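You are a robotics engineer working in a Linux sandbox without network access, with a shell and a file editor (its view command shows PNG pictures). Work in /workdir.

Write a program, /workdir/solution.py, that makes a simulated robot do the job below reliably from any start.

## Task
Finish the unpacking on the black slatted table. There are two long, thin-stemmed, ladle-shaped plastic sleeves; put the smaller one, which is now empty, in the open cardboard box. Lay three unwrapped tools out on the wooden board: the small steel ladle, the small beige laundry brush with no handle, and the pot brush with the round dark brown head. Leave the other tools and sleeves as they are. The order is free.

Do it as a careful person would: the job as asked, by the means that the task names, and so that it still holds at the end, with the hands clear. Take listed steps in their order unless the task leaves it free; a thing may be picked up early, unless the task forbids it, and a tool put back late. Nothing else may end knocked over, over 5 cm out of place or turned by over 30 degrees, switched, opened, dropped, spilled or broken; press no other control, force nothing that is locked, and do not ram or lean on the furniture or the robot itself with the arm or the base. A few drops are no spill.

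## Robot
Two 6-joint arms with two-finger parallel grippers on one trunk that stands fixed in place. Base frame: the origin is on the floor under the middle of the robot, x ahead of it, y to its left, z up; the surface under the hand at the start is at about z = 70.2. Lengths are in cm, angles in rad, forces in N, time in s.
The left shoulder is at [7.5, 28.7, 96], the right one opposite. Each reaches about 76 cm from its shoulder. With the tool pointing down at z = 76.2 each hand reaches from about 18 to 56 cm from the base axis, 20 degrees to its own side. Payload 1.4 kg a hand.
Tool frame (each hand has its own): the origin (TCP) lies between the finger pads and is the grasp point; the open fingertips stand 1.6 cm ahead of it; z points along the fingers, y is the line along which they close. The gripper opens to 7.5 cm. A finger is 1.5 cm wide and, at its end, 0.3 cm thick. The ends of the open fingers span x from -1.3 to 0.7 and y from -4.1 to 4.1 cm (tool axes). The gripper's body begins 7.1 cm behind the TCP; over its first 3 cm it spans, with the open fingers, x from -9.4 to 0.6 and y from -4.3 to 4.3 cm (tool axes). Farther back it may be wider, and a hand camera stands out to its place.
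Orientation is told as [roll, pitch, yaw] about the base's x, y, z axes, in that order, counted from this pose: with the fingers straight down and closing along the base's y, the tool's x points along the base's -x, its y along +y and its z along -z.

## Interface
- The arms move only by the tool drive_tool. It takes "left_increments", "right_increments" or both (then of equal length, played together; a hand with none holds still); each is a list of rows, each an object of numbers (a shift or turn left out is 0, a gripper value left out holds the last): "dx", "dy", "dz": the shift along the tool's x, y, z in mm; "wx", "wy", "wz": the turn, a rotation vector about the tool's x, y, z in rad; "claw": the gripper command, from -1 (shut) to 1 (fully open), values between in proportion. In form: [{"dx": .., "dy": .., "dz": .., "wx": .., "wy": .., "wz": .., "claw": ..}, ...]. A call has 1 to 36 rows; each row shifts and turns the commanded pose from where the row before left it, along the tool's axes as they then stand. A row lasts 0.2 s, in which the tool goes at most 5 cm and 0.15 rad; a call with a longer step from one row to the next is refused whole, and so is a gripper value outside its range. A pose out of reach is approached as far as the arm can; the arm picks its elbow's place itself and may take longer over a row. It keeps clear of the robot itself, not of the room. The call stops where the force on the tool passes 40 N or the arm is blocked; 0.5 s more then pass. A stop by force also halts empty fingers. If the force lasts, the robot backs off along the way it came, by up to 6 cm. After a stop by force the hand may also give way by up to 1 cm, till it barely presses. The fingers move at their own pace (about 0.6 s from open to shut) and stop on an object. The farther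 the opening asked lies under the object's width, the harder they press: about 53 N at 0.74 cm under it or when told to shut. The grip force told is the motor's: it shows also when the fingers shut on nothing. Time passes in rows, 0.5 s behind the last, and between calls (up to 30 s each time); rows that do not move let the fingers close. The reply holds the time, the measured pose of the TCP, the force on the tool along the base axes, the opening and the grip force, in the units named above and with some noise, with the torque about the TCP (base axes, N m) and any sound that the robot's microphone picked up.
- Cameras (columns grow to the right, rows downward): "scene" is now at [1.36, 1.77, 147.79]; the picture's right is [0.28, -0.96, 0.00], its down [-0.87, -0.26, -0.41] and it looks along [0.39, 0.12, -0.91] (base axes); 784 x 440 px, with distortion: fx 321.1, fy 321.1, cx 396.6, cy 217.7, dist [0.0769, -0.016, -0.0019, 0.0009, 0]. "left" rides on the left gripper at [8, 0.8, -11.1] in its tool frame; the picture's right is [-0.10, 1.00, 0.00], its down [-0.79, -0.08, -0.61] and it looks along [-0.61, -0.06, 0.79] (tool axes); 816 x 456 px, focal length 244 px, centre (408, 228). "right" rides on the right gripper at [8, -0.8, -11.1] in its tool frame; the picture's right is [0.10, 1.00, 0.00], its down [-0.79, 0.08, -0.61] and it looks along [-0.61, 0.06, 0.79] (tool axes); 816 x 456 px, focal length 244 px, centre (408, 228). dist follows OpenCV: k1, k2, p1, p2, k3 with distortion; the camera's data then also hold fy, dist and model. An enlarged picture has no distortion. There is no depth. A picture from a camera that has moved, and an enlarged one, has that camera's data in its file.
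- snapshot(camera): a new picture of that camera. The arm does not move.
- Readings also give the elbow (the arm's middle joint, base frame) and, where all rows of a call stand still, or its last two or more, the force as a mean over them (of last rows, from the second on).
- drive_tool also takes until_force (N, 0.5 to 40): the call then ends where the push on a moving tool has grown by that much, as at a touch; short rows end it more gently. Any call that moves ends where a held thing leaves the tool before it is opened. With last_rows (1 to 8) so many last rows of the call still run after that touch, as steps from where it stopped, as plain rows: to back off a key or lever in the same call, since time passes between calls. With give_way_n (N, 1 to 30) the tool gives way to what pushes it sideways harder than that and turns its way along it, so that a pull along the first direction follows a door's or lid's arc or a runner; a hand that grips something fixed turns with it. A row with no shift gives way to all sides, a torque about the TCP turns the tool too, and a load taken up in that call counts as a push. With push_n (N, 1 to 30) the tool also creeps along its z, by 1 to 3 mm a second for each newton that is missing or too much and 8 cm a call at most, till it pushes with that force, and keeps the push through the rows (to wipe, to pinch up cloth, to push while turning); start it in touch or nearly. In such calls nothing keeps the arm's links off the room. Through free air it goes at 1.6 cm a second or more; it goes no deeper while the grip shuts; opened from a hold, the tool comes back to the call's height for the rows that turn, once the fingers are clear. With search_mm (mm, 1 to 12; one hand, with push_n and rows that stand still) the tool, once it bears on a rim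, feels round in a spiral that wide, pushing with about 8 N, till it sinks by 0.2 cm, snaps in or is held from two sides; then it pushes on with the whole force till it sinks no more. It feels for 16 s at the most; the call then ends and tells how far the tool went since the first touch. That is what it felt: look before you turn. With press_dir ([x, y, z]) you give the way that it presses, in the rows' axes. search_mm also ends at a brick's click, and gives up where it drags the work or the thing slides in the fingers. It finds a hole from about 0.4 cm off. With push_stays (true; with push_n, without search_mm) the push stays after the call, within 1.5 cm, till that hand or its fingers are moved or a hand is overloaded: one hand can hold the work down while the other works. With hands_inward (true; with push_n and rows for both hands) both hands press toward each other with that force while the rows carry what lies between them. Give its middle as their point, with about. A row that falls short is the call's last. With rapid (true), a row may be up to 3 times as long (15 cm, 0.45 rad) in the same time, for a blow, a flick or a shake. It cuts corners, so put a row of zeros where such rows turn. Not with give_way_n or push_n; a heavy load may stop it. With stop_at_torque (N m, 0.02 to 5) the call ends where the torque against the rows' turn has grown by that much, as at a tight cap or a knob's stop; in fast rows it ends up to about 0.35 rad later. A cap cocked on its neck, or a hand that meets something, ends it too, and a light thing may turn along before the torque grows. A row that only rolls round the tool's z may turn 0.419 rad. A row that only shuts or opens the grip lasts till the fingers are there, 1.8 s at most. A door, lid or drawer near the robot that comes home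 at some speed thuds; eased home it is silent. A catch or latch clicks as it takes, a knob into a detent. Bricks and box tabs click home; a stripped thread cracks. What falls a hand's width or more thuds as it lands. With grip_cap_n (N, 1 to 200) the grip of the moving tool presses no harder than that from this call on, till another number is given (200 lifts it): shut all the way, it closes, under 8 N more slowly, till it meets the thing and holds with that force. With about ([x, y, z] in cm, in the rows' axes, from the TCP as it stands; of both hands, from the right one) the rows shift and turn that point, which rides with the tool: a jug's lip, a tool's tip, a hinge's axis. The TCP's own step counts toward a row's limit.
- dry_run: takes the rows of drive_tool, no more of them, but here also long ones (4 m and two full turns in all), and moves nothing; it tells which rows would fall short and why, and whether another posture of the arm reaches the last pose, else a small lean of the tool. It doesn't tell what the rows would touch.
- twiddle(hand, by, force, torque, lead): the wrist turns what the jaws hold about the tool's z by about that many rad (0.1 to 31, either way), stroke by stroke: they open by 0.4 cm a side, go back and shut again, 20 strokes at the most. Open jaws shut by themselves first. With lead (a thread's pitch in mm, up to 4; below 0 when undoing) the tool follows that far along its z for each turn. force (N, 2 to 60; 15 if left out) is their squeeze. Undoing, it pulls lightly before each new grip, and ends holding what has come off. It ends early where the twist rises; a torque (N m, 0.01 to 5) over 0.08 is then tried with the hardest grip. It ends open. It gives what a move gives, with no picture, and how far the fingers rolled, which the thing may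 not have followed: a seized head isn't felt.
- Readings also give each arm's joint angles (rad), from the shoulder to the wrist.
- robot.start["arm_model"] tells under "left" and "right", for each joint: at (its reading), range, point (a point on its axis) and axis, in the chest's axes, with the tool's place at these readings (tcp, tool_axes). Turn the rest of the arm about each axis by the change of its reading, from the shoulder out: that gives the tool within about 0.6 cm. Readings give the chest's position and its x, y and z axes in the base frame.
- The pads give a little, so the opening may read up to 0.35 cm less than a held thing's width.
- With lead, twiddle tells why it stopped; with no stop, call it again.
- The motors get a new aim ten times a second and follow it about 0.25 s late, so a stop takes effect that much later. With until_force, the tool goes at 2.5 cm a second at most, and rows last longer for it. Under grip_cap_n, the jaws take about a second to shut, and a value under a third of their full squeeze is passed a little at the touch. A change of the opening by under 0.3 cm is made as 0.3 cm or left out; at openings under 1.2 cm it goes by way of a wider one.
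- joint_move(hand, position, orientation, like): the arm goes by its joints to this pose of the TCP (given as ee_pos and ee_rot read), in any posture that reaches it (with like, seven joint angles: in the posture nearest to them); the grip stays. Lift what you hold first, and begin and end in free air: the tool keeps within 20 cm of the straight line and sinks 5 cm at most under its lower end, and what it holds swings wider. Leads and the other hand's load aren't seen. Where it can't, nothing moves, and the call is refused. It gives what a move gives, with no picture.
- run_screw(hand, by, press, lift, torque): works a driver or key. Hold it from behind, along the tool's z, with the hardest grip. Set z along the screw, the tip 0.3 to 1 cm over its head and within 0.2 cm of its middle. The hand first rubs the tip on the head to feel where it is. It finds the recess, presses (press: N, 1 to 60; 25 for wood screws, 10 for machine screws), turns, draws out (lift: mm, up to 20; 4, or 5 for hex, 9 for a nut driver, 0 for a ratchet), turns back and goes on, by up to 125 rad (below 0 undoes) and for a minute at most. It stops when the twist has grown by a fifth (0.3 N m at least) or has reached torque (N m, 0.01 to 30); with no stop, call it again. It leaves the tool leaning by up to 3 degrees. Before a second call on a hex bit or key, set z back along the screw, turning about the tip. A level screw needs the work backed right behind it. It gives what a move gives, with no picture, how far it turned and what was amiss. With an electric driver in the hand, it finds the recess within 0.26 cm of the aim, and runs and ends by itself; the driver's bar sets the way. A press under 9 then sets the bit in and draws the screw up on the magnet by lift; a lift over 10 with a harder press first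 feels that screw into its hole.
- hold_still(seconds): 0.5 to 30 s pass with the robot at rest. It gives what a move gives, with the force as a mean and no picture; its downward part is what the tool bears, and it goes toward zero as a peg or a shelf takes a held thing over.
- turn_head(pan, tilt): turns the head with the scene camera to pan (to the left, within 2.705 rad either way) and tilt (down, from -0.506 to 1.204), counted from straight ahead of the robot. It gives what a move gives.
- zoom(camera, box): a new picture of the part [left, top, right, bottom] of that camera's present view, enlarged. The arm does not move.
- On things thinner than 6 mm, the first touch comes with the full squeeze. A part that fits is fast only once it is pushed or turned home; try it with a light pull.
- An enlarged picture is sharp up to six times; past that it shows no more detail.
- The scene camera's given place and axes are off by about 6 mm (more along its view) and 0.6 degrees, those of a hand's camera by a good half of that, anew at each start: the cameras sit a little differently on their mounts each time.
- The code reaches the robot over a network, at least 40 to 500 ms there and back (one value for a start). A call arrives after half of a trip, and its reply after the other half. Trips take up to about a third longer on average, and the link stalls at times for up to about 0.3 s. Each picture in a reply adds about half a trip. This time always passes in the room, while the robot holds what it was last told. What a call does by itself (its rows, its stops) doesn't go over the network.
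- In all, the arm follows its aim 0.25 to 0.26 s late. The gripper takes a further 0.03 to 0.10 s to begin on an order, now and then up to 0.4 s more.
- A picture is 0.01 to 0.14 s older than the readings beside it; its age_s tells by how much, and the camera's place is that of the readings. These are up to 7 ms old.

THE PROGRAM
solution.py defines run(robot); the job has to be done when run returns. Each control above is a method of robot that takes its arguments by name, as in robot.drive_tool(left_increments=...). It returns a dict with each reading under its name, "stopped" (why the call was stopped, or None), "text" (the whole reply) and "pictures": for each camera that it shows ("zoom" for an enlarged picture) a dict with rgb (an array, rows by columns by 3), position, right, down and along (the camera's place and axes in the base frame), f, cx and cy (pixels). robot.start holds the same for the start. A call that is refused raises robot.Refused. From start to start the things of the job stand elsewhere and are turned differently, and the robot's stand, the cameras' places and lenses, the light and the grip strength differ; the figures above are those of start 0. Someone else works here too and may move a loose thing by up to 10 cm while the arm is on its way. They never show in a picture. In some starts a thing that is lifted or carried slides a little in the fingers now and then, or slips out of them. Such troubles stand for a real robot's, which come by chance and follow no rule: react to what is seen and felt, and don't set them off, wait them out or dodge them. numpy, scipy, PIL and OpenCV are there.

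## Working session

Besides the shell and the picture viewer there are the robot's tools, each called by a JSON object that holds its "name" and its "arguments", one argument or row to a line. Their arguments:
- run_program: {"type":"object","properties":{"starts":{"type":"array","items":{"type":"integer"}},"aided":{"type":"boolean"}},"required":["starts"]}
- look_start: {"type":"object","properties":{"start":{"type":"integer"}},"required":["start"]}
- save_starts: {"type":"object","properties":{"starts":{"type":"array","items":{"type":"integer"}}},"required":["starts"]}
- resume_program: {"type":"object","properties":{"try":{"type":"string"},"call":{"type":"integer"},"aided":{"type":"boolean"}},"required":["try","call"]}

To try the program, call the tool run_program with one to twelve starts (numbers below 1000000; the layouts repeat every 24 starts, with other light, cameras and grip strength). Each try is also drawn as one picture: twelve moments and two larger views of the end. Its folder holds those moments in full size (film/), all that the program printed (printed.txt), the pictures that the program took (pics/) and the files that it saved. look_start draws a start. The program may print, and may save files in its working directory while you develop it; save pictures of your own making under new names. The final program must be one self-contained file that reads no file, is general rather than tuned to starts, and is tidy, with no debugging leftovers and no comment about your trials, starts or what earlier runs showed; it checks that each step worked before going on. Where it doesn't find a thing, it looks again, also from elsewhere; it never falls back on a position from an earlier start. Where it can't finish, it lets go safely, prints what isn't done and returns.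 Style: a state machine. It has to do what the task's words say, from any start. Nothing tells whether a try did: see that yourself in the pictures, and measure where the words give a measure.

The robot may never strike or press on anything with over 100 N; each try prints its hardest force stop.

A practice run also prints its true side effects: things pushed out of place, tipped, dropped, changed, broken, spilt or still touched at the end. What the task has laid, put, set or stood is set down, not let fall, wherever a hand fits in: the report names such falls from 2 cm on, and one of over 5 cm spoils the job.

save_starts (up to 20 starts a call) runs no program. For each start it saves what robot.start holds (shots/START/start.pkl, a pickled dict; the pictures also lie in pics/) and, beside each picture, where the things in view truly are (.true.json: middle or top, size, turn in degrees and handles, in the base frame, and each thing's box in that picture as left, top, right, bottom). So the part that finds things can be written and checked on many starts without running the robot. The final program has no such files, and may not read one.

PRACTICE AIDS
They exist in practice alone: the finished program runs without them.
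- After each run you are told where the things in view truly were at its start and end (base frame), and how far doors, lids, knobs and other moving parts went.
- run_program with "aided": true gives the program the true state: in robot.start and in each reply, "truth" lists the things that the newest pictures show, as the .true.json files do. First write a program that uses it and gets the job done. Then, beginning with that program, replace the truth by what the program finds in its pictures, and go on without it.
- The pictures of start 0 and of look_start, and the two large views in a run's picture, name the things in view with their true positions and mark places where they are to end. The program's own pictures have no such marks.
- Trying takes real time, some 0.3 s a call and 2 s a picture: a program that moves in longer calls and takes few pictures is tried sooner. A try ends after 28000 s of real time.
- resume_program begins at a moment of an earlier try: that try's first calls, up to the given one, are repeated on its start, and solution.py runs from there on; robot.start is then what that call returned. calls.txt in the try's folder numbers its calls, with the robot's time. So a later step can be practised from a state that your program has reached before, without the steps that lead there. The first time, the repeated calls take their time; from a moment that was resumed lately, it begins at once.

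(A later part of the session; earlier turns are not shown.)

```bash
cd /workdir/dev && wc -l m1.py m2.py m3.py m4.py m5.py tail.py tp.py && cat m1.py
```

```text
  189 m1.py
  222 m2.py
  249 m3.py
  324 m4.py
  307 m5.py
   71 tail.py
   30 tp.py
 1392 total
"""Finish the unpacking: the small sleeve goes in the box, three tools go on the board.

A state machine surveys the table, moves one thing, and surveys again until all is in place.
Lengths are in cm and angles in rad, in the robot's base frame. A "frame" is (position, axes).
"""
from collections import Counter, namedtuple
from itertools import islice, product

import cv2
import numpy as np
from scipy.ndimage import map_coordinates
from scipy.optimize import least_squares
from scipy.spatial.distance import cdist
from scipy.spatial.transform import Rotation

# ------------------------------------------------------------------ geometry

TABLE = 70.2
BOARD = (12.0, 8.0, 2.2)      # half length, half width, height
BOX = (15.5, 9.5, 13.0)
PLATE = (16.0, 42.0, 86.5)    # the plate that carries the arms: front edge, half width, top
UP = np.array([0.0, 0.0, 1.0])
FINGERS_DOWN = np.diag([-1.0, 1.0, -1.0])


def wrap(angle, period=2 * np.pi):
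    return (angle + period / 2) % period - period / 2


def ramp(value, zero, one):
    return np.clip((value - zero) / (one - zero), 0, 1)


def turn(vector):
    return cv2.Rodrigues(np.asarray(vector, float))[0]


def turn_between(axes, goal):
    """The rotation vector, along `axes`, that turns them into `goal`."""
    return Rotation.from_matrix(axes.T @ goal).as_rotvec()


def level(yaw):
    return np.array([np.cos(yaw), np.sin(yaw), 0.0])


def attitude(yaw, pitch):
    return turn([0, 0, yaw]) @ turn([0, -pitch, 0])


def tool_axes(heading, lean):
    """Fingers that close level and lean from straight down toward the heading."""
    return attitude(heading, lean) @ FINGERS_DOWN


def moved(frame, shift):
    return frame[0] + shift, frame[1]


class Pose(namedtuple('Pose', 'x y yaw z pitch', defaults=(TABLE, 0.0))):
    """Where a thing lies: the middle of its underside and the way its long axis points."""

    @property
    def at(self):
        return np.array([self.x, self.y, self.z])

    @property
    def axes(self):
        return attitude(self.yaw, self.pitch)

    def outward(self, points):
        return self.at + np.asarray(points) @ self.axes.T

    def inward(self, points):
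        return (np.asarray(points) - self.at) @ self.axes

    def distance(self, other):
        return np.hypot(self.x - other.x, self.y - other.y)


def ride(frame, old, new):
    """Where a frame gets to if it stays fixed to a thing that goes from one pose to another."""
    return new.outward(old.inward(frame[0])), new.axes @ old.axes.T @ frame[1]


# ------------------------------------------------------------------ the things

def hoop(x, half_width, z, half_height):
    a = np.linspace(0, 2 * np.pi, 12, endpoint=False)
    return np.column_stack([np.full(12, x), half_width * np.cos(a), z + half_height * np.sin(a)])


def oval(x, z, half_length, half_width):
    a = np.linspace(0, 2 * np.pi, 28, endpoint=False)
    return np.column_stack([x + half_length * np.cos(a), half_width * np.sin(a), np.full(28, z)])


def oblong(z, half_length, half_width):
    return np.array([[i * half_length, j * half_width, z] for i, j in product((1, -1), repeat=2)])


def part(look, *outlines):
    return look, np.vstack(outlines)


def row_of_posts(start, end, radius, top):
    count = int(np.hypot(*np.subtract(end, start)) / 1.2) + 2
    return [(x, y, radius, top) for x, y in np.linspace(start, end, count)]


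def fence(half_length, half_width, radius, top):
    corners = oblong(0, half_length, half_width)[[0, 1, 3, 2, 0], :2]
    return sum((row_of_posts(a, b, radius, top) for a, b in zip(corners, corners[1:])), [])


# parts: convex pieces and how each looks; posts: the bulk as upright cylinders (x, y, radius, top);
# period: the turn after which it looks the same; cell: map resolution to search at;
# fill: how strongly its inside shows its look; sure: the least score of a real sighting.
Model = namedtuple('Model', 'parts posts period cell fill sure')
MODELS = {
    'board': Model(
        [part('wood', oblong(0.2, 12, 8), oblong(2.05, 12, 8))],
        fence(11, 7, 1, 2.2) + row_of_posts((-5, 0), (5, 0), 6.5, 2.2),
        np.pi, 0.8, 0.6, 0.55),
    'box': Model(
        [part('wood', oblong(0, 15.3, 9.3), oblong(13, 15.5, 9.5),
              oblong(4.2, 17.4, 9.3), oblong(4.2, 15.3, 11.35))],
        fence(15.3, 9.3, 0.4, 13) + fence(16, 10, 0.5, 10.5) + fence(16.8, 10.8, 0.6, 7),
        np.pi, 0.8, 0.7, 0.55),
    'cup': Model(
        [part('pale', oval(0, 11.2, 4.5, 4.5)),
         part('any', oval(0, 0, 3.1, 3.1), oval(0, 11.2, 4.5, 4.5))],
        [(0, 0, 4.5, 11.2)],
        0.1, 0.4, 0.8, 0.55),
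    'sleeve': Model(
        [part('white', hoop(-11.4, 3.5, 1, 1), hoop(-6.3, 3.5, 1.5, 1.5), hoop(-3.8, 1.7, 0.9, 0.9)),
         part('white', hoop(-3.8, 1.6, 0.8, 0.8), hoop(11.2, 1.6, 0.7, 0.7))],
        [(-7.7, 0, 3.8, 3.3)] + row_of_posts((-4, 0), (9.7, 0), 1.6, 1.6)
        + [(-10.4, y, 1, 3.3) for y in (-2.6, 2.6)],
        2 * np.pi, 0.4, 0.8, 0.6),
    'ladle': Model(
        [part('rings', oval(7.8, 2.4, 3.05, 3.05)),
         part('lines', hoop(5, 0.75, 2.2, 0.1), hoop(3, 0.55, 1.9, 0.1)),
         part('lines', hoop(3, 0.55, 1.9, 0.1), hoop(-9.3, 1, 0.3, 0.1), hoop(-10.8, 0.4, 0.15, 0.1))],
        [(7.8, 0, 3.05, 2.8)] + row_of_posts((4, 0), (-3, 0), 0.7, 2.2) + row_of_posts((-4, 0), (-9.9, 0), 1, 1.3),
        2 * np.pi, 0.28, None, 0.42),
    'laundry brush': Model(
        [part('pale', oval(0, 0.2, 4, 3.2), oval(0, 1, 4, 3.2), oval(0, 2.4, 3.8, 3))],
        [(x, 0, 3.15, 2.4) for x in (-0.9, 0.9)],
        np.pi, 0.4, 0.6, 0.63),
    'pot brush': Model(
        [part('pale', hoop(-8.6, 0.9, 1.6, 0.9), hoop(0.8, 0.9, 1.6, 0.9)),
         part('dark', oval(4.7, 0.6, 3.5, 3.5), oval(4.7, 1.6, 4, 4), oval(4.7, 2.6, 3.5, 3.5))],
        [(4.7, 0, 4, 3.3)] + row_of_posts((-7.8, 0), (0, 0), 0.95, 2.5),
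        2 * np.pi, 0.4, 0.6, 0.45),
}

# places: where along it the fingers may close, best first; height: of the TCP over its underside;
# skews: by how much the fingers may be off square; opening and release: finger gaps to take it and to
# let it go; force: the squeeze; widths: the gaps at which it is held.
Grip = namedtuple('Grip', 'places height skews opening release force widths')
GRIPS = {
    'laundry brush': Grip((0,), 2.2, (0, -0.2, 0.2), 7.5, 7.5, 25, (5.6, 7.1)),
    'ladle': Grip((2.2, 0.5), 2.1, (0,), 4.5, 3.2, 30, (0.6, 2.5)),
    'sleeve': Grip((-1, 1.5), 2.0, (0,), 5.2, 4.8, 8, (0.06, 3.6)),
    'pot brush': Grip((-3.5, -4.8, -6.2), 2.0, (0,), 3.9, 3.4, 40, (1.3, 2.5)),
}
TOOLS = ('laundry brush', 'ladle', 'pot brush')
PROPPED = dict(z=TABLE + 2.9, pitch=0.3)    # the pot brush with its head on another brush


def posts_of(name, pose):
    """A thing's bulk in the base frame, as rows of x, y, radius, top."""
    posts = np.array(MODELS[name].posts, float)
    tops = pose.outward(posts[:, [0, 1, 3]])
    return np.column_stack([tops[:, :2], posts[:, 2], tops[:, 2]])


def inset(name, pose, holder, size):
    """How far a thing stays inside the outline of the board or box; below zero it sticks out."""
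    posts = posts_of(name, pose)
    inside = np.subtract(size[:2], abs(holder.inward(posts[:, [0, 1, 3]])[:, :2]))
    return (inside.min(1) - posts[:, 2]).min()


def gap(posts, others):
    return (cdist(posts[:, :2], others[:, :2]) - posts[:, 2:3] - others[:, 2]).min()
```

```bash
cd /workdir/dev && cat m2.py
```

```text
# ------------------------------------------------------------------ vision

def project(picture, points):
    offset = np.asarray(points, float) - picture['position']
    depth = offset @ picture['along']
    depth = np.where(depth > 0.5, depth, np.nan)
    x, y = offset @ picture['right'] / depth, offset @ picture['down'] / depth
    if picture.get('dist') is not None:
        r2 = x * x + y * y
        gain = 1 + picture['dist'][0] * r2 + picture['dist'][1] * r2 * r2
        x, y = x * gain, y * gain
    pixels = [picture['cx'] + picture['f'] * x, picture['cy'] + picture.get('fy', picture['f']) * y]
    return np.nan_to_num(np.stack(pixels, -1), nan=-1e4)


def flatten(eye, points, z):
    """Where the sight lines through the points meet the level z."""
    drop = np.maximum(eye[2] - points[..., 2:], 1)
    return eye[:2] + (points[..., :2] - eye[:2]) * (eye[2] - z) / drop


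def reposed(picture, pivot, rotation, shift):
    """The same picture with its camera turned about a pivot and shifted."""
    camera = {key: rotation @ picture[key] for key in ('right', 'down', 'along')}
    return {**picture, **camera, 'position': pivot + rotation @ (picture['position'] - pivot) + shift}


def colour_cast(rgb):
    """The camera's tint, from the dark greys that fill most of any view."""
    pixels = rgb[::4, ::4].reshape(-1, 3).astype(np.float32)
    value = pixels.mean(1)
    grey = (value > 15) & (value < 60) & (np.ptp(pixels, axis=1) < 0.35 * value)
    return np.median(pixels[grey] / value[grey, None], 0) if grey.sum() > 50 else np.ones(3, np.float32)


def looks(rgb):
    """How much each pixel looks like each material, from 0 to 1."""
    red, green, blue = np.moveaxis(rgb, -1, 0)
    value = rgb.mean(-1)
    warm = (red - blue) / (red + blue + 6)
    brown = ramp(abs(2 * green - red - blue) / (red + blue + 6), 0.24, 0.14)
    plain = ramp(warm, 0.24, 0.15)
    bright = ramp(np.log(value + 8), np.log(28), np.log(170))
    return {'wood': ramp(warm, 0.08, 0.26) * brown,
            'dark': ramp(warm, 0.15, 0.33) * brown * ramp(value, 85, 55),
            'white': ramp(value, 70, 170) * plain,
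            'pale': bright * plain,
            'any': bright}


def slope(image, blur):
    """The gradient as complex numbers, about 1 long at a step from 0 to 1."""
    image = cv2.GaussianBlur(image.astype(np.float32), (0, 0), blur)
    return (cv2.Scharr(image, -1, 1, 0) + 1j * cv2.Scharr(image, -1, 0, 1)) * np.float32(blur / 12.8)


def fill_hull(image, points, value):
    cv2.fillConvexPoly(image, cv2.convexHull(np.round(points).astype(np.int32)), value)


class Map:
    """Pictures from one viewpoint, laid flat on the level z; columns run along x, rows along y."""

    FAINTEST = {'rings': 0.1, 'lines': 0.035}    # steel has no colour of its own, only edges

    def __init__(self, pictures, low, high, z, cell):
        self.low, self.z, self.cell, self.eye = np.asarray(low, float), z, cell, pictures[0]['position']
        self.size = tuple(int(n) for n in np.ceil((high - self.low) / cell))
        xs, ys = (self.low[k] + (np.arange(2 * self.size[k]) - 0.5) * cell / 2 for k in (0, 1))
        grid = np.stack(np.broadcast_arrays(xs[None], ys[:, None], z), -1)
        self.fine = np.zeros(grid.shape, np.float32)
        seen = np.zeros(grid.shape[:2], bool)
        for picture in pictures:
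            pixels = project(picture, grid).astype(np.float32)
            shown = cv2.remap(picture['clear'], pixels, None, cv2.INTER_LINEAR) == 255
            self.fine[shown] = cv2.remap(picture['rgb'], pixels, None, cv2.INTER_LINEAR)[shown] / picture['cast']
            seen |= shown
        if self.eye[2] > PLATE[2]:
            seen &= (abs(flatten(self.eye, grid, PLATE[2])) > np.add(PLATE[:2], 0.5)).any(-1)
        self.seen = cv2.erode(seen[::2, ::2].astype(np.float32), np.ones((3, 3)))
        self.rgb = self.shrink(self.fine)
        self.looks = looks(self.rgb)

    def shrink(self, image):
        return cv2.resize(image, self.size, interpolation=cv2.INTER_AREA)

    def cells(self, points):
        return (flatten(self.eye, points, self.z) - self.low) / self.cell

    def edges(self, look, blur):
        """Edge directions at even strength; doubled in angle where either side may be the brighter."""
        if look in self.looks:
            step = slope(self.looks[look], blur)
            return step * self.seen / np.hypot(abs(step), 0.12)
        step = slope(np.log(self.fine.max(-1) + 12), 0.6) ** 2
        real, imaginary, energy = (cv2.GaussianBlur(self.shrink(k), (0, 0), 0.6 * blur)
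                                   for k in (step.real, step.imag, abs(step)))
        return (real + 1j * imaginary) * self.seen / (energy + self.FAINTEST[look] ** 2)

    def stencils(self, name, pose):
        """The thing's silhouette for each of its looks, and the cell in them that marks its place."""
        outlines = [(look, self.cells(pose.outward(points))) for look, points in MODELS[name].parts]
        origin = np.round((pose.at[:2] - self.low) / self.cell)
        every = np.vstack([outline for _, outline in outlines] + [origin])
        corner = np.floor(every.min(0)) - 5
        size = tuple(int(n) for n in np.ceil(every.max(0)) + 5 - corner)
        masks = {look: np.zeros((4 * size[1], 4 * size[0]), np.float32) for look, _ in outlines}
        for look, outline in outlines:
            fill_hull(masks[look], (outline - corner) * 4 + 1.5, 1.0)
        masks = {look: cv2.resize(mask, size, interpolation=cv2.INTER_AREA) for look, mask in masks.items()}
        return masks, tuple(int(n) for n in origin - corner)

    def likeness(self, name, pose, edges, blur):
        """How well the silhouette fits with the thing shifted to each cell, from 0 to 1."""
        masks, anchor = self.stencils(name, pose)

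        def overlap(image, stencil):
            return cv2.filter2D(image, -1, stencil, anchor=anchor, borderType=cv2.BORDER_CONSTANT)

        score = 1
        for look, mask in masks.items():
            if look == 'rings':
                mask = ramp(cv2.distanceTransform(np.uint8(mask > 0.3), cv2.DIST_L2, 5) * self.cell, 0, 1.3)
            rim = slope(mask, blur)
            length = abs(rim)
            if look in self.looks:
                shown = np.maximum(overlap(self.seen, mask), 0.5 * mask.sum())
                score = score * ramp(overlap(self.looks[look] * self.seen, mask) / shown, 0, MODELS[name].fill)
            else:
                rim = rim * rim / (length + 1e-6)
            fit = overlap(edges[look].real, rim.real) + overlap(edges[look].imag, rim.imag)
            shown = np.maximum(overlap(self.seen, length), (0.45 if look == 'lines' else 0.7) * length.sum())
            score = score * np.maximum(fit, 0) / shown
        return score ** (1 / len(masks))

    def match(self, name, guess, yaws, reach, count=1, blur=1.0):
        """The best fitting poses within reach of a guess, as (score, pose)."""
        edges = {look: self.edges(look, blur) for look, _ in MODELS[name].parts}
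        scores = np.array([self.likeness(name, guess._replace(yaw=yaw), edges, blur) for yaw in yaws])
        origin = np.round((guess.at[:2] - self.low) / self.cell)
        dy, dx = (np.indices(scores.shape[1:]) - origin[::-1, None, None]) * self.cell
        best = np.where(np.hypot(dx, dy) <= reach, scores.max(0), -1)
        found = []
        for _ in range(count):
            k = np.unravel_index(best.argmax(), best.shape)
            yaw = wrap(yaws[scores[:, k[0], k[1]].argmax()])
            found.append((float(best[k]), guess._replace(x=guess.x + dx[k], y=guess.y + dy[k], yaw=yaw)))
            best[np.hypot(dx - dx[k], dy - dy[k]) < 4] = -1
        return found


def corners_of(name):
    return np.vstack([points for _, points in MODELS[name].parts])


def map_around(pictures, name, pose, margin, cell):
    points = pose.outward(corners_of(name))
    z = points[:, 2].mean()
    outline = np.vstack([flatten(pictures[0]['position'], points, z), pose.at[:2]])
    low, high = np.maximum(outline.min(0), pose.at[:2] - 35), np.minimum(outline.max(0), pose.at[:2] + 35)
    return Map(pictures, low - margin, high + margin, z, cell)


def refine(pictures, name, pose):
    """The best fit close to a pose, as (score, pose)."""
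    scale = 1.5 if name in ('board', 'box') else 1
    spread = {'laundry brush': 3, 'cup': 0}.get(name, 1)
    for cell, reach, blur, turns in ((0.25, 2.5, 1, range(-12, 13, 3)), (0.1, 0.6, 1.5, range(-3, 4))):
        view = map_around(pictures, name, pose, reach + 3, cell * scale)
        yaws = np.unique(pose.yaw + np.radians(turns) * spread)
        score, pose = view.match(name, pose, yaws, reach, blur=blur)[0]
    return score, pose


def hunt(pictures, name, guess, reach):
    """The likeliest poses, turned any way, within reach of a guess."""
    model = MODELS[name]
    view = map_around(pictures, name, guess, reach + 8, model.cell)
    yaws = np.arange(0, model.period, 0.35 if name == 'laundry brush' else 0.105)
    return [pose for _, pose in view.match(name, guess, yaws, reach, count=4)]


def outline_edges(picture, name, pose, search):
    """Points on the outline of the board or box (in its own frame), the pixels where the wood
    really ends near each, and the outline's normals there."""
    corners = corners_of(name)
    flat = flatten(picture['position'], pose.outward(corners), pose.z)
    hull = corners[cv2.convexHull(flat.astype(np.float32), returnPoints=False)[:, 0]]
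    sides = [(a, b) for a, b in zip(hull, np.roll(hull, -1, 0)) if np.linalg.norm((b - a)[:2]) > 12]
    points = np.vstack([np.linspace(0.9 * a + 0.1 * b, 0.1 * a + 0.9 * b, 30) for a, b in sides])
    tangents = np.repeat([b - a for a, b in sides], 30, 0)
    pixels = project(picture, pose.outward(points))
    normals = (project(picture, pose.outward(points + 0.01 * tangents)) - pixels) @ [[0, 1], [-1, 0]]
    normals /= np.linalg.norm(normals, axis=1, keepdims=True) + 1e-9
    steps = np.arange(-search, search + 0.1, 0.25)
    lines = pixels[:, None] + steps[:, None] * normals[:, None]
    warmth, clear = sample_warmth(picture, lines)
    fall = -np.gradient(warmth, axis=1)
    good = clear.all(1) & (fall.max(1) > 1.5)
    return points[good], lines[np.arange(len(lines)), fall.argmax(1)][good], normals[good]


def sample_warmth(picture, pixels):
    """Red less blue at the pixels, and whether nothing of the robot covers them."""
    rgb = cv2.GaussianBlur(picture['rgb'] / picture['cast'], (0, 0), 0.7)
    where = [pixels[..., 1], pixels[..., 0]]
    return (map_coordinates(rgb[..., 0] - rgb[..., 2], where, order=1),
            map_coordinates(picture['clear'], where, order=0) > 0)


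def midway_of_fingers(picture, frame, opening):
    """How far to the side the middle between the fingertips shows against wood; 0 if it doesn't."""
    ys = np.arange(0, opening / 2 + 1, 0.02)
    ends = []
    for side in (1, -1):
        line = frame[0] + np.column_stack([0 * ys - 0.6, side * ys, 0 * ys + 1.6]) @ frame[1].T
        warmth = sample_warmth(picture, project(picture, line))[0]
        wood = np.median(warmth[ys < opening / 2 - 0.8])
        ends.append(ys[np.argmax(warmth < wood / 2)] if wood > 12 else 0)
    return (ends[0] - ends[1]) / 2 if abs(sum(ends) - opening) < 0.8 else 0.0
```

```bash
cd /workdir/dev && cat m3.py
```

```text
# ------------------------------------------------------------------ the robot

class Interrupted(Exception):
    """A move was stopped, or a step turned out not to have worked."""


class Arm:
    """One arm: its kinematics, the offset between its readings and its real hand, and its moves.

    Joint frames (`read`, `aim`, `forward`) are in the robot's own reckoning; all others are real.
    """

    LINKS = (26.4, 25.22, 7.39)
    STRAIGHT = 0.2403                           # the elbow's reading with the arm stretched
    TCP = np.array([4.4, 0.0, 16.65])           # from the wrist, in tool axes
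    LOW = np.array([-2.5, -1.5, 0.38, -1.5, -1.45, -2.02])
    HIGH = np.array([2.5, 2.0, 3.0, 1.5, 1.45, 2.02])

    def __init__(self, robot, hand):
        self.robot, self.hand = robot, hand
        self.side = 1 if hand == 'left' else -1
        self.shoulder = np.array([6.0, 30.0 * self.side, 96.0])
        self.twist = np.zeros(3)                # how the hand is really turned, in the wrist's axes
        self.shift = np.array([0, 0, -0.35])    # and how it is really shifted
        self.mount = 0.0                        # how far sideways its camera really sits
        self.note(robot.start)
        self.aim = self.read

    def note(self, reply):
        rotation = Rotation.from_euler('xyz', reply[self.hand + '_ee_rot']).as_matrix()
        self.read = np.array(reply[self.hand + '_ee_pos'], float), rotation @ FINGERS_DOWN
        self.opening = reply[self.hand + '_opening']

    # -- kinematics

    def forward(self, joints):
        swing, shoulder, elbow, wrist, sideways, roll = joints
        out = level(swing)
        tilts = shoulder, shoulder + elbow - self.STRAIGHT, shoulder + elbow + wrist
        links = sum(n * (np.sin(t) * out + np.cos(t) * UP) for n, t in zip(self.LINKS, tilts))
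        axes = turn([0, 0, swing]) @ turn([0, tilts[2], 0]) @ turn([-sideways, 0, 0]) @ turn([0, 0, roll])
        return self.shoulder + 2 * out + links + axes @ self.TCP, axes

    def inverse(self, frame):
        """The joints for a frame, the elbow stretched at most, and the reach that is to spare."""
        upper, fore, last = self.LINKS
        wrist = frame[0] - frame[1] @ self.TCP - self.shoulder
        swing = np.arctan2(wrist[1], wrist[0])
        axes = turn([0, 0, -swing]) @ frame[1]
        tilt = np.arctan2(axes[0, 2], axes[2, 2]) % (2 * np.pi)
        sideways = np.arcsin(np.clip(axes[1, 2], -1, 1))
        out, up = np.hypot(*wrist[:2]) - 2 - last * np.sin(tilt), wrist[2] - last * np.cos(tilt)
        span = np.hypot(out, up)
        cosine = (span ** 2 - upper ** 2 - fore ** 2) / (2 * upper * fore)
        bend = np.arccos(np.clip(cosine, -1, np.cos(self.LOW[2] - self.STRAIGHT)))
        shoulder = np.arctan2(out, up) - np.arctan2(fore * np.sin(bend), upper + fore * np.cos(bend))
        elbow = bend + self.STRAIGHT
        roll = np.arctan2(axes[1, 0], axes[1, 1])
        return np.array([swing, shoulder, elbow, tilt - shoulder - elbow, sideways, roll]), upper + fore - span

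    def nearest(self, frame):
        return np.clip(self.inverse(frame)[0], self.LOW, self.HIGH)

    def skew(self, frame, twist):
        return turn(turn([0, 0, -self.inverse(frame)[0][5]]) @ twist)

    def real(self, frame):
        return frame[0] + self.shift, frame[1] @ self.skew(frame, self.twist)

    def reckoned(self, frame):
        return frame[0] - self.shift, frame[1] @ self.skew(frame, -self.twist)

    @property
    def frame(self):
        return self.real(self.read)

    def ease(self, frame):
        """How comfortably the hand reaches a frame: 1 with room to spare, 0 at a limit."""
        joints, spare = self.inverse(self.reckoned(frame))
        leeway = np.minimum(self.HIGH - joints, joints - self.LOW)
        leeway[2] = self.HIGH[2] - joints[2]
        return min(1.0, spare / 2.0, (leeway.min() - 0.05) / 0.2)

    def stance(self, swing):
        """The joints with the hand held high over the table."""
        return np.array([swing, 0, 1.7, 1.1, 0, 0])

    # -- moves

    def drive(self, rows, **options):
        for k in range(0, len(rows), 36):
            reply = self.robot.drive_tool(**{self.hand + '_increments': rows[k:k + 36]}, **options)
            self.note(reply)
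            if reply['stopped'] or np.linalg.norm(self.read[0] - self.aim[0]) > 6 and k + 36 >= len(rows):
                self.aim = self.read
                raise Interrupted(reply['stopped'] or 'the %s arm fell short' % self.hand)

    def follow(self, path, pace):
        """Go through a list of joint positions at about `pace` cm a row."""
        path = np.array([self.nearest(self.aim)] + list(path))
        frames = [self.forward(joints) for joints in path]
        lengths = [max(np.linalg.norm(b[0] - a[0]), 30 * np.linalg.norm(turn_between(a[1], b[1])), 20 * step)
                   for a, b, step in zip(frames, frames[1:], abs(np.diff(path, axis=0)).max(1))]
        along = np.cumsum([0] + lengths)
        count = int(along[-1] / pace * 1.2) + 1
        even = np.arange(1, count + 1) / count
        rows = []
        for s in along[-1] * (even - 0.2 * np.sin(2 * np.pi * even) / (2 * np.pi)):
            goal = self.forward([np.interp(s, along, column) for column in path.T])
            step = [*self.aim[1].T @ (goal[0] - self.aim[0]) * 10, *turn_between(self.aim[1], goal[1])]
            rows.append(dict(zip(('dx', 'dy', 'dz', 'wx', 'wy', 'wz'), map(float, step))))
            self.aim = goal
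        self.drive(rows)

    def line(self, start, shift, rotation=(0, 0, 0)):
        """The joints along a straight move from a joint frame, as far as the arm reaches."""
        count = int(max(np.linalg.norm(shift), 15 * np.linalg.norm(rotation))) + 1
        return [self.nearest((start[0] + np.multiply(shift, s), turn(np.multiply(rotation, s)) @ start[1]))
                for s in np.arange(1, count + 1) / count]

    def nudge(self, shift, rotation=(0, 0, 0), pace=0.8):
        self.follow(self.line(self.aim, shift, rotation), pace)

    def settle(self, goal, tries=3, within=0.15, firm=99.0):
        """Bring the hand to a nearby frame, making up for the joints' give; `firm` limits each step down."""
        for _ in range(tries):
            position, axes = self.frame
            shift, rotation = goal[0] - position, axes @ turn_between(axes, goal[1])
            if max(np.linalg.norm(shift), 8 * np.linalg.norm(rotation)) < within:
                break
            shift[2] = max(shift[2], -firm)
            self.nudge(shift, rotation)

    def open(self, width):
        self.drive([{'claw': float(np.clip(width / 3.75 - 1, -1, 1))}])

    def shut(self, force):
        self.drive([{'claw': -1.0}] * 3, grip_cap_n=force)

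    def unfold(self):
        """Rise from a low posture by the robot's own planner, which knows its body."""
        self.aim = self.forward(self.stance(self.inverse(self.read)[0][0]))
        orientation = Rotation.from_matrix(self.aim[1] @ FINGERS_DOWN).as_euler('xyz')
        self.note(self.robot.joint_move(hand=self.hand, position=self.aim[0].tolist(),
                                        orientation=orientation.tolist()))

    # -- camera

    def raw_picture(self):
        picture = camera_picture(self.robot.snapshot(camera=self.hand), self.hand)
        picture['cast'] = colour_cast(picture['rgb'])
        half = self.opening / 2
        body = [(x, y, z) for x in (0.6, -4) for y in (-5.5, 5.5) for z in (-6.6, -12)]
        fingers = [[(0.5, s * half, 1.7), (0.5, s * (half + 0.5), 1.7), (-1.4, s * (half - 0.2), 1.7),
                    (0.7, s * (half + 3.2), -6.2), (0.7, s * (half - 0.2), -7), (-6, s * (half - 0.2), -6)]
                   for s in (1, -1)]
        for piece in [body] + fingers:
            fill_hull(picture['clear'], project(picture, self.read[0] + np.array(piece) @ self.read[1].T), 0)
        return picture

    def corrected(self, picture, read):
        position, axes = self.real(read)
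        return reposed(picture, read[0], axes @ read[1].T, position - read[0] + self.mount * axes[:, 1])

    def picture(self):
        return self.corrected(self.raw_picture(), self.read)


def camera_picture(reply, key):
    picture = dict(reply['pictures'][key])
    picture.update({k: np.array(picture[k], float) for k in ('position', 'right', 'down', 'along')})
    picture['clear'] = np.full(picture['rgb'].shape[:2], 255, np.uint8)
    return picture


class Head:
    """The scene camera and the offset of its mount."""

    TILT = 1.0

    def __init__(self, robot):
        self.robot = robot
        self.offset = np.zeros(6)    # shift and turn, along the picture's right, down and view
        self.pan = self.wide = None

    def face(self, pan):
        self.pan = float(pan)
        self.robot.turn_head(pan=self.pan, tilt=self.TILT)

    def raw_overview(self):
        self.wide = camera_picture(self.robot.snapshot(camera='scene'), 'scene')
        self.wide['cast'] = colour_cast(self.wide['rgb'])
        return self.wide

    def raw_close_up(self, point):
        size = np.array(self.wide['rgb'].shape[1::-1])
        box = size * 0.88 * self.wide['f'] / size[0]
        corner = np.clip(project(self.wide, point) - box / 2, 0, size - box)
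        reply = self.robot.zoom(camera='scene', box=[int(n) for n in (*corner, *corner + box)])
        return {**camera_picture(reply, 'zoom'), 'cast': self.wide['cast']}

    def corrected(self, picture):
        axes = np.column_stack([self.wide[k] for k in ('right', 'down', 'along')])
        return reposed(picture, picture['position'], turn(axes @ self.offset[3:]), axes @ self.offset[:3])

    def close_up(self, point):
        return self.corrected(self.raw_close_up(point))

    def pictures(self):
        """The whole view, and the reachable part of it enlarged."""
        overview = self.corrected(self.raw_overview())
        tiles = [turn([0, 0, self.pan]) @ [x, y, TABLE] for x in (70, 36) for y in (23, -19)]
        return [overview] + [self.close_up(point) for point in tiles]


def calibrate(head, arms, poses, shots):
    """Find the offsets of the head camera and the hands that make all their pictures agree.

    `poses` holds the board and the box; each shot is (owner, name, raw picture, arm reading, pose
    as first seen in it). Returns the poses that go with the offsets.
    """
    spread = np.r_[0.35, 0.35, 0.7, [0.007] * 3, np.tile([0.3, 0.3, 0.3, 0.05, 0.05, 0.05], 2), [30.0] * 6]
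    start = np.r_[np.zeros(6), np.tile([0, 0, -0.35, 0, 0, 0], 2), np.ravel([p[:3] for p in poses.values()])]

    def adopt(values):
        head.offset = values[:6]
        for arm, own in zip(arms, values[6:18].reshape(2, 6)):
            arm.shift, arm.twist = own[:3], own[3:]
        pictures = [head.corrected(picture) if owner is head else owner.corrected(picture, read)
                    for owner, _, picture, read, _ in shots]
        return pictures, {name: Pose(*place) for name, place in zip(poses, values[18:].reshape(2, 3))}

    def misfits(values, edges):
        pictures, places = adopt(values)
        off = [((project(picture, places[shot[1]].outward(points)) - pixels) * normals).sum(1)
               for picture, shot, (points, pixels, normals) in zip(pictures, shots, edges)]
        off = np.concatenate(off)
        softened = np.sign(off) * search / 4 * np.sqrt(np.log1p((4 * off / search) ** 2))
        return np.r_[softened / 3, (values - start) / spread]

    values = start
    for search in (18, 10, 5, 3):
        pictures, places = adopt(values)
        edges = [outline_edges(picture, name, first if values is start else places[name], search)
                 for picture, (_, name, _, _, first) in zip(pictures, shots)]
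        values = least_squares(misfits, values, args=(edges,), x_scale=np.minimum(spread, 0.3)).x
    return adopt(values)[1]
```

```bash
cd /workdir/dev && cat m4.py
```

```text
# ------------------------------------------------------------------ what is where

class World:
    """The poses of the known things, and a map of everything else on the table."""

    ROBOT = np.array(row_of_posts((PLATE[0] - 1, -41), (PLATE[0] - 1, 41), 1, PLATE[2] + 0.5)
                     + [(0, y, 15, PLATE[2] + 0.5) for y in (-27, -14, 0, 14, 27)]
                     + [(6, y, 6.5, 125) for y in (-30, 30)] + [(0, 0, 6, 160)], float)

    def __init__(self):
        self.poses = {}
        self.clutter = np.zeros((0, 4))
        self.table = self.bare = None

    def support(self, pose):
        """The height of what lies under a place: the board, the box's floor or the table."""
        for name, size, height in (('board', BOARD, BOARD[2]), ('box', BOX, 0.4)):
            if name in self.poses and (abs(self.poses[name].inward(pose.at)[:2]) < size[:2]).all():
                return TABLE + height
        return TABLE

    def restings(self, eye, name, pose):
        """The ways a thing could lie that would be seen where this pose is."""
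        if name not in GRIPS:
            return [pose]
        ways = []
        for way in [dict(z=self.support(pose), pitch=0.0)] + [PROPPED] * (name == 'pot brush'):
            x, y = flatten(eye, pose.at + 1.5 * UP, way['z'] + 1.5)
            ways.append(pose._replace(x=x, y=y, **way))
        return ways

    def best_of(self, pictures, name, guesses):
        eye = pictures[0]['position']
        fits = [refine(pictures, name, way) for guess in guesses for way in self.restings(eye, name, guess)]
        return max(fits, key=lambda fit: fit[0])

    def find(self, pictures, name, around=None, reach=14.0, lenience=0.0):
        """Look where the thing was last, then all round; note and return its pose, or None."""
        sure = MODELS[name].sure - lenience
        last = self.poses.get(name)
        score, pose = self.best_of(pictures, name, [last]) if last else (0, None)
        if score < sure + 0.08:
            guess = around or last
            guesses = [guess] + [guess._replace(**PROPPED)] * (name == 'pot brush' and not guess.pitch)
            others = [other for guess in guesses for other in hunt(pictures, name, guess, reach)]
            score, pose = max((score, pose), self.best_of(pictures, name, others), key=lambda fit: fit[0])
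        if score < sure:
            return None
        self.poses[name] = pose
        return pose

    def map_table(self, pictures, middle):
        """Tell the bare black table from whatever else shows besides the known things."""
        view = self.table = Map(pictures, middle.at[:2] - 60, middle.at[:2] + 60, TABLE + 0.8, 0.4)
        value = view.rgb.max(-1)
        busy = np.uint8(value > max(60, 2.3 * np.percentile(value[view.seen > 0], 20)))
        busy = cv2.morphologyEx(busy, cv2.MORPH_OPEN, np.ones((3, 3)))
        known, hidden = np.zeros_like(busy), np.uint8(view.seen == 0)
        for name, pose in self.poses.items():
            for _, points in MODELS[name].parts:
                fill_hull(hidden if name in ('box', 'cup') else known, view.cells(pose.outward(points)), 1)
        busy[cv2.dilate(known | hidden, np.ones((5, 5))) > 0] = 0
        rows, columns = np.nonzero(busy[::2, ::2])
        places = view.low + np.column_stack([columns, rows]) * 2 * view.cell
        self.clutter = np.column_stack([places, np.tile([0.4, TABLE + 2.2], (len(places), 1))])
        self.bare = cv2.distanceTransform(1 - (busy | hidden), cv2.DIST_L2, 5) * view.cell

    def obstacles(self, without=None):
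        known = [posts_of(name, pose) for name, pose in self.poses.items() if name != without]
        return np.vstack([self.ROBOT, self.clutter] + known)

    def elbow_room(self, name, places):
        """For rows of x, y, yaw: how much bare table would be left all round the thing lying there."""
        posts = np.array(MODELS[name].posts)
        discs = spread_out(posts, places)
        cells = (discs - self.table.low) / self.table.cell
        bare = self.bare.copy()
        for other, pose in self.poses.items():
            if other != name:
                cover = np.ones(bare.shape, np.uint8)
                for x, y, radius, _ in posts_of(other, pose):
                    centre = np.round(((x, y) - self.table.low) / self.table.cell).astype(int)
                    cv2.circle(cover, tuple(centre.tolist()), round(radius / self.table.cell), 0, -1)
                bare = np.minimum(bare, cv2.distanceTransform(cover, cv2.DIST_L2, 5) * self.table.cell)
        return (map_coordinates(bare, [cells[..., 1], cells[..., 0]], order=1) - posts[:, 2]).min(-1)

    def in_place(self, name):
        pose = self.poses.get(name)
        if pose is None:
            return False
        if name == 'sleeve':
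            return inset(name, pose, self.poses['box'], BOX) > -1.0
        earlier = [other for other in TOOLS[:TOOLS.index(name)] if self.in_place(other)]
        return (inset(name, pose, self.poses['board'], BOARD) > -1.2
                and all(gap(posts_of(name, pose), posts_of(o, self.poses[o])) > -1.0 for o in earlier))


def spread_out(posts, places):
    """The middles of a thing's posts for each row of x, y, yaw."""
    turned = (posts[:, 0] + 1j * posts[:, 1]) * np.exp(1j * places[..., 2:3])
    return np.stack([places[..., :1] + turned.real, places[..., 1:2] + turned.imag], -1)


# ------------------------------------------------------------------ planning

# A hold: the arm, where along the thing it grips, its heading from the thing's axis, and its lean.
Hold = namedtuple('Hold', 'arm place heading lean')
Plan = namedtuple('Plan', 'merit name hold target drag', defaults=(False,))
LEANS = np.radians([-20, -10, 0, 10, 20, 28, 35, 41, 46, 50, 54])
FEASIBLE = 0.1
DRAG_HEIGHT, DRAG_OPENING = 4.1, 3.2


def hold_frame(name, pose, hold, drag=False):
    height = DRAG_HEIGHT if drag else GRIPS[name].height
    return pose.outward([hold.place, 0, height]), tool_axes(pose.yaw + hold.heading, hold.lean)


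def hand_pucks(frame, opening):
    """The hand as upright cylinders: rows of x, y, radius, bottom, and the clearance wanted."""
    half = opening / 2
    pair = [(0.3, half + 0.1, 1.2, 0.45, 1), (-0.9, half + 0.1, 1.2, 0.45, 1),
            (-0.5, half + 0.3, -2, 1, 1.5), (-2.2, half + 0.3, -2, 1, 1.5),
            (-1, half + 1, -5.5, 1.7, 2), (-4.5, half + 1, -5.5, 1.7, 2),
            (-1.6, 3.2, -9, 2.3, 2.5), (-7.2, 3.2, -9, 2.3, 2.5)]
    single = [(-4.4, 0, -14, 4, 3), (-4.4, 0, -21, 4.5, 3), (-9, 0, -19, 3.5, 3),
              (3.5, 0, -11.1, 1, 3), (8, 0, -11.1, 1.8, 3)]
    balls = np.array([(x, s * y, z, r, want) for x, y, z, r, want in pair for s in (1, -1)] + single)
    centres = frame[0] + balls[:, :3] @ frame[1].T
    bottoms = centres[:, 2] - balls[:, 3]
    bottoms[:4] += 0.8    # the fingertips are meant to come close to what a thing lies on
    return np.column_stack([centres[:, :2], balls[:, 3], bottoms, balls[:, 4]])


def load_pucks(name, pose):
    posts = np.array(MODELS[name].posts, float)
    bottoms = pose.outward(posts[:, :3] * [1, 1, 0])
    return np.column_stack([bottoms[:, :2], posts[:, 2], bottoms[:, 2] - 1, np.full(len(posts), 3)])


def room(pucks, posts):
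    """The least clearance, as a share of what is wanted; heights are known twice as well as places."""
    near = posts[np.hypot(*(posts[:, :2] - pucks[0, :2]).T) < 26 + posts[:, 2]]
    beside = cdist(pucks[:, :2], near[:, :2]) - pucks[:, 2:3] - near[:, 2]
    clearance = np.maximum(beside, 2 * (pucks[:, 3:4] - near[:, 3])).min(1, initial=99)
    return (np.minimum(clearance, 2 * (pucks[:, 3] - TABLE)) / pucks[:, 4]).min()


class Planner:
    """Chooses how to move one thing in the world as it now stands."""

    def __init__(self, world, arms, name):
        self.world, self.arms, self.name = world, arms, name
        self.grip = GRIPS[name]
        self.posts = world.obstacles(without=name)
        self.targets = self.places_in_box() if name == 'sleeve' else self.places_on_board()

    def comfort(self, arm, frame, opening):
        ease = arm.ease(frame)
        return min(ease, room(hand_pucks(frame, opening), self.posts)) if ease > 0 else ease

    def holds(self, pose):
        """The feasible ways to take the thing, as (comfort, flaw, hold), best first."""
        found, own = [], posts_of(self.name, pose)
        for arm, place, skew, flip, lean in product(self.arms, self.grip.places, self.grip.skews, (0, np.pi), LEANS):
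            hold = Hold(arm, place, skew + flip, lean)
            frame = hold_frame(self.name, pose, hold)
            comfort = self.comfort(arm, frame, self.grip.opening)
            if comfort > FEASIBLE and room(hand_pucks(frame, 0)[-2:], own) > FEASIBLE:
                flaw = 0.1 * self.grip.places.index(place) + 1.5 * abs(skew) + 0.25 * abs(lean - 0.15)
                found.append((comfort, flaw, hold))
        return sorted(found, key=lambda option: option[1] - option[0])

    def pair_up(self, pose, holds, targets):
        """The best plan from some holds and some (worth, target), or None."""
        best = None
        for (comfort, flaw, hold), (worth, target) in product(holds, targets):
            if best and comfort - flaw + worth <= best.merit:
                continue
            frame = ride(hold_frame(self.name, pose, hold), pose, target)
            least = min(comfort, self.comfort(hold.arm, frame, self.grip.release))
            if least > FEASIBLE and (not best or least - flaw + worth > best.merit):
                best = Plan(least - flaw + worth, self.name, hold, target)
        return best

    def places_in_box(self):
        box, found = self.world.poses['box'], []
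        for x, y, skew, flip in product((0, -1.5, 1.5), (0, -2, 2), (0, -0.2, 0.2, -0.35, 0.35), (0, np.pi)):
            target = Pose(*box.outward([x, y, 0])[:2], box.yaw + skew + flip, TABLE + 0.6)
            spare = inset(self.name, target, box, BOX)
            if spare > 1.6:
                found.append((0.2 * (min(spare, 3.5) - 3.5), target))
        return sorted(found, key=lambda option: -option[0])

    def places_on_board(self):
        """Places for this tool that leave the most room for all three, by many random climbs at once."""
        board, poses = self.world.poses['board'], self.world.poses
        rng, count = np.random.default_rng(0), 160
        places, strides = {}, {}
        for name in TOOLS:
            yaw = poses[name].yaw - board.yaw if name in poses else 0.0
            if name != self.name and self.world.in_place(name):
                places[name], strides[name] = np.tile([*board.inward(poses[name].at)[:2], yaw], (count, 1)), 0
            elif name == 'laundry brush':
                places[name], strides[name] = rng.uniform(-1, 1, (count, 3)) * [8, 4, np.pi], [1, 1, 0]
            else:
                along = [0, 0, np.round(wrap(yaw) / np.pi) * np.pi]
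                places[name], strides[name] = rng.uniform(-1, 1, (count, 3)) * [2, 5, 0.3] + along, [1, 1, 0.08]
        posts = {name: np.array(MODELS[name].posts) for name in TOOLS}

        def slack(places):
            discs = {name: spread_out(posts[name], places[name]) for name in TOOLS}
            gaps = [((BOARD[:2] - abs(discs[name])).min(-1) - posts[name][:, 2]).min(-1) + 0.3 for name in TOOLS]
            for a, b in zip(TOOLS, TOOLS[1:] + TOOLS[:1]):
                apart = np.linalg.norm(discs[a][:, :, None] - discs[b][:, None], axis=-1)
                gaps.append((apart - posts[a][:, 2:3] - posts[b][:, 2]).min((1, 2)))
            return -np.log(np.exp(-3 * np.array(gaps)).sum(0)) / 3

        value = slack(places)
        for stride in np.geomspace(1.5, 0.08, 250):
            tried = {name: places[name] + stride * rng.normal(size=(count, 3)) * strides[name] for name in TOOLS}
            new = slack(tried)
            for name in TOOLS:
                places[name][new > value] = tried[name][new > value]
            value = np.maximum(value, new)
        return [(0.7 * (value[k] - value.max()),
                 Pose(*board.outward([*places[self.name][k, :2], 0])[:2],
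                      board.yaw + places[self.name][k, 2], TABLE + BOARD[2]))
                for k in np.argsort(-value)[:80] if value[k] > value.max() - 1.2]

    def direct(self, pose):
        return self.pair_up(pose, self.holds(pose)[:24], self.targets)

    def bare_spots(self, yaws, cost):
        """Poses on bare table, cheapest first; cost takes rows of x, y, yaw."""
        places = np.array(list(product(range(10, 75, 2), range(-75, 76, 2), yaws)), float)
        spare = self.world.elbow_room(self.name, places)
        places, spare = places[spare > 1.5], spare[spare > 1.5]
        costs = cost(places) - 0.2 * np.minimum(spare, 4)
        return [(-costs[k], Pose(*places[k])) for k in np.argsort(costs)]

    def first_that_helps(self, plans):
        """Of plans that end on the table, an early one from which the thing can go straight to its place."""
        best = None
        for plan in islice(filter(None, plans), 40):
            onward = self.direct(plan.target)
            if onward and (not best or plan.merit + onward.merit > best[0]):
                best = plan.merit + onward.merit, plan
                if onward.merit > 0.65:
                    break

    def relay(self, pose, holds):
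        """Put the thing down where it can be taken anew, by the other hand if need be."""
        home = self.world.poses['box' if self.name == 'sleeve' else 'board']
        spots = self.bare_spots(np.arange(0, 2 * np.pi, np.pi / 12),
                                lambda p: 0.01 * np.hypot(p[:, 0] - home.x, p[:, 1] - home.y)
                                + 0.3 * abs(wrap(p[:, 2] - home.yaw, np.pi)))
        plans = (self.pair_up(pose, holds[:6], [spot]) for spot in spots[:1500] if spot[1].distance(pose) > 3)
        return self.first_that_helps(plan for plan in plans if plan and plan.merit - spots[0][0] > -0.3)

    def drag_to(self, pose, spot):
        path = [Pose(*place) for place in np.linspace(pose[:3], spot[:3], 6)]
        spare = self.world.elbow_room(self.name, np.array(path)[:, :3])
        if spare[1:].min() < min(1.0, spare[0]):
            return None
        best = None
        for arm, slant, lean in product(self.arms, (0, -0.35, 0.35), LEANS[4:9]):
            heading = np.arctan2(*(path[2].at - arm.shoulder)[1::-1]) + slant - path[2].yaw
            hold = Hold(arm, 0, heading, lean)
            if arm.ease(hold_frame(self.name, pose, hold, True)) > FEASIBLE:
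                comfort = min(self.comfort(arm, hold_frame(self.name, p, hold, True), DRAG_OPENING) for p in path)
                merit = comfort - 0.2 * (abs(slant) + lean)
                if comfort > 0.4 and (not best or merit > best.merit):
                    best = Plan(merit, self.name, hold, spot, True)
        return best

    def drag(self, pose):
        """Draw the flat brush under the fingertips to where they can get round it."""
        spots = self.bare_spots(pose.yaw + np.array([0, -0.35, 0.35, -0.7, 0.7]),
                                lambda p: 0.04 * np.hypot(p[:, 0] - pose.x, p[:, 1] - pose.y)
                                + 0.3 * abs(p[:, 2] - pose.yaw))
        handy = (spot for _, spot in spots[:1500] if spot.distance(pose) > 3 and any(
            arm.ease(moved(hold_frame(self.name, spot, Hold(arm, 0, flip, lean)), 2 * level(spot.yaw + flip))) == 1
            for arm, flip, lean in product(self.arms, (0, np.pi), LEANS[2:7:2])))
        return self.first_that_helps(self.drag_to(pose, spot) for spot in handy)

    def plan(self):
        pose = self.world.poses[self.name]
        holds = self.holds(pose)
        direct = self.pair_up(pose, holds[:24], self.targets)
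        if self.name == 'laundry brush' and pose.z == TABLE and not (direct and direct.merit > 0.25):
            return self.drag(pose) or direct or self.relay(pose, holds)
        return direct or self.relay(pose, holds)


def route(world, arm, goal, load=None):
    """Joints up, across and down to a frame, as low as clears everything; load is (name, pose, frame)."""
    posts = world.obstacles(without=load and load[0])
    goal, best = arm.reckoned(goal), None

    def clearance(joints):
        frame = arm.real(arm.forward(joints))
        pucks = hand_pucks(frame, arm.opening) - [0, 0, 0, 1, 0]
        if load:
            name, pose, taken = load
            carried = load_pucks(name, pose)
            points = frame[0] + (carried[:, [0, 1, 3]] - taken[0]) @ taken[1] @ frame[1].T
            pucks = np.vstack([pucks, np.column_stack([points[:, :2], carried[:, 2], points[:, 2], carried[:, 4]])])
        pucks[:, 4] = 4.5
        return room(pucks, posts)

    for height in range(81, 100, 3):
        rise = arm.line(arm.aim, UP * max(0, height - arm.aim[0][2]))
        fall = arm.line(goal, UP * max(0, height - goal[0][2]))[::-1] + [arm.nearest(goal)]
        across = list(np.linspace(rise[-1], fall[0], 25))
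        least = min(map(clearance, across))
        if not best or least > best[0]:
            best = least, rise + across + fall
        if least >= 1:
            break
    return best[1]
```

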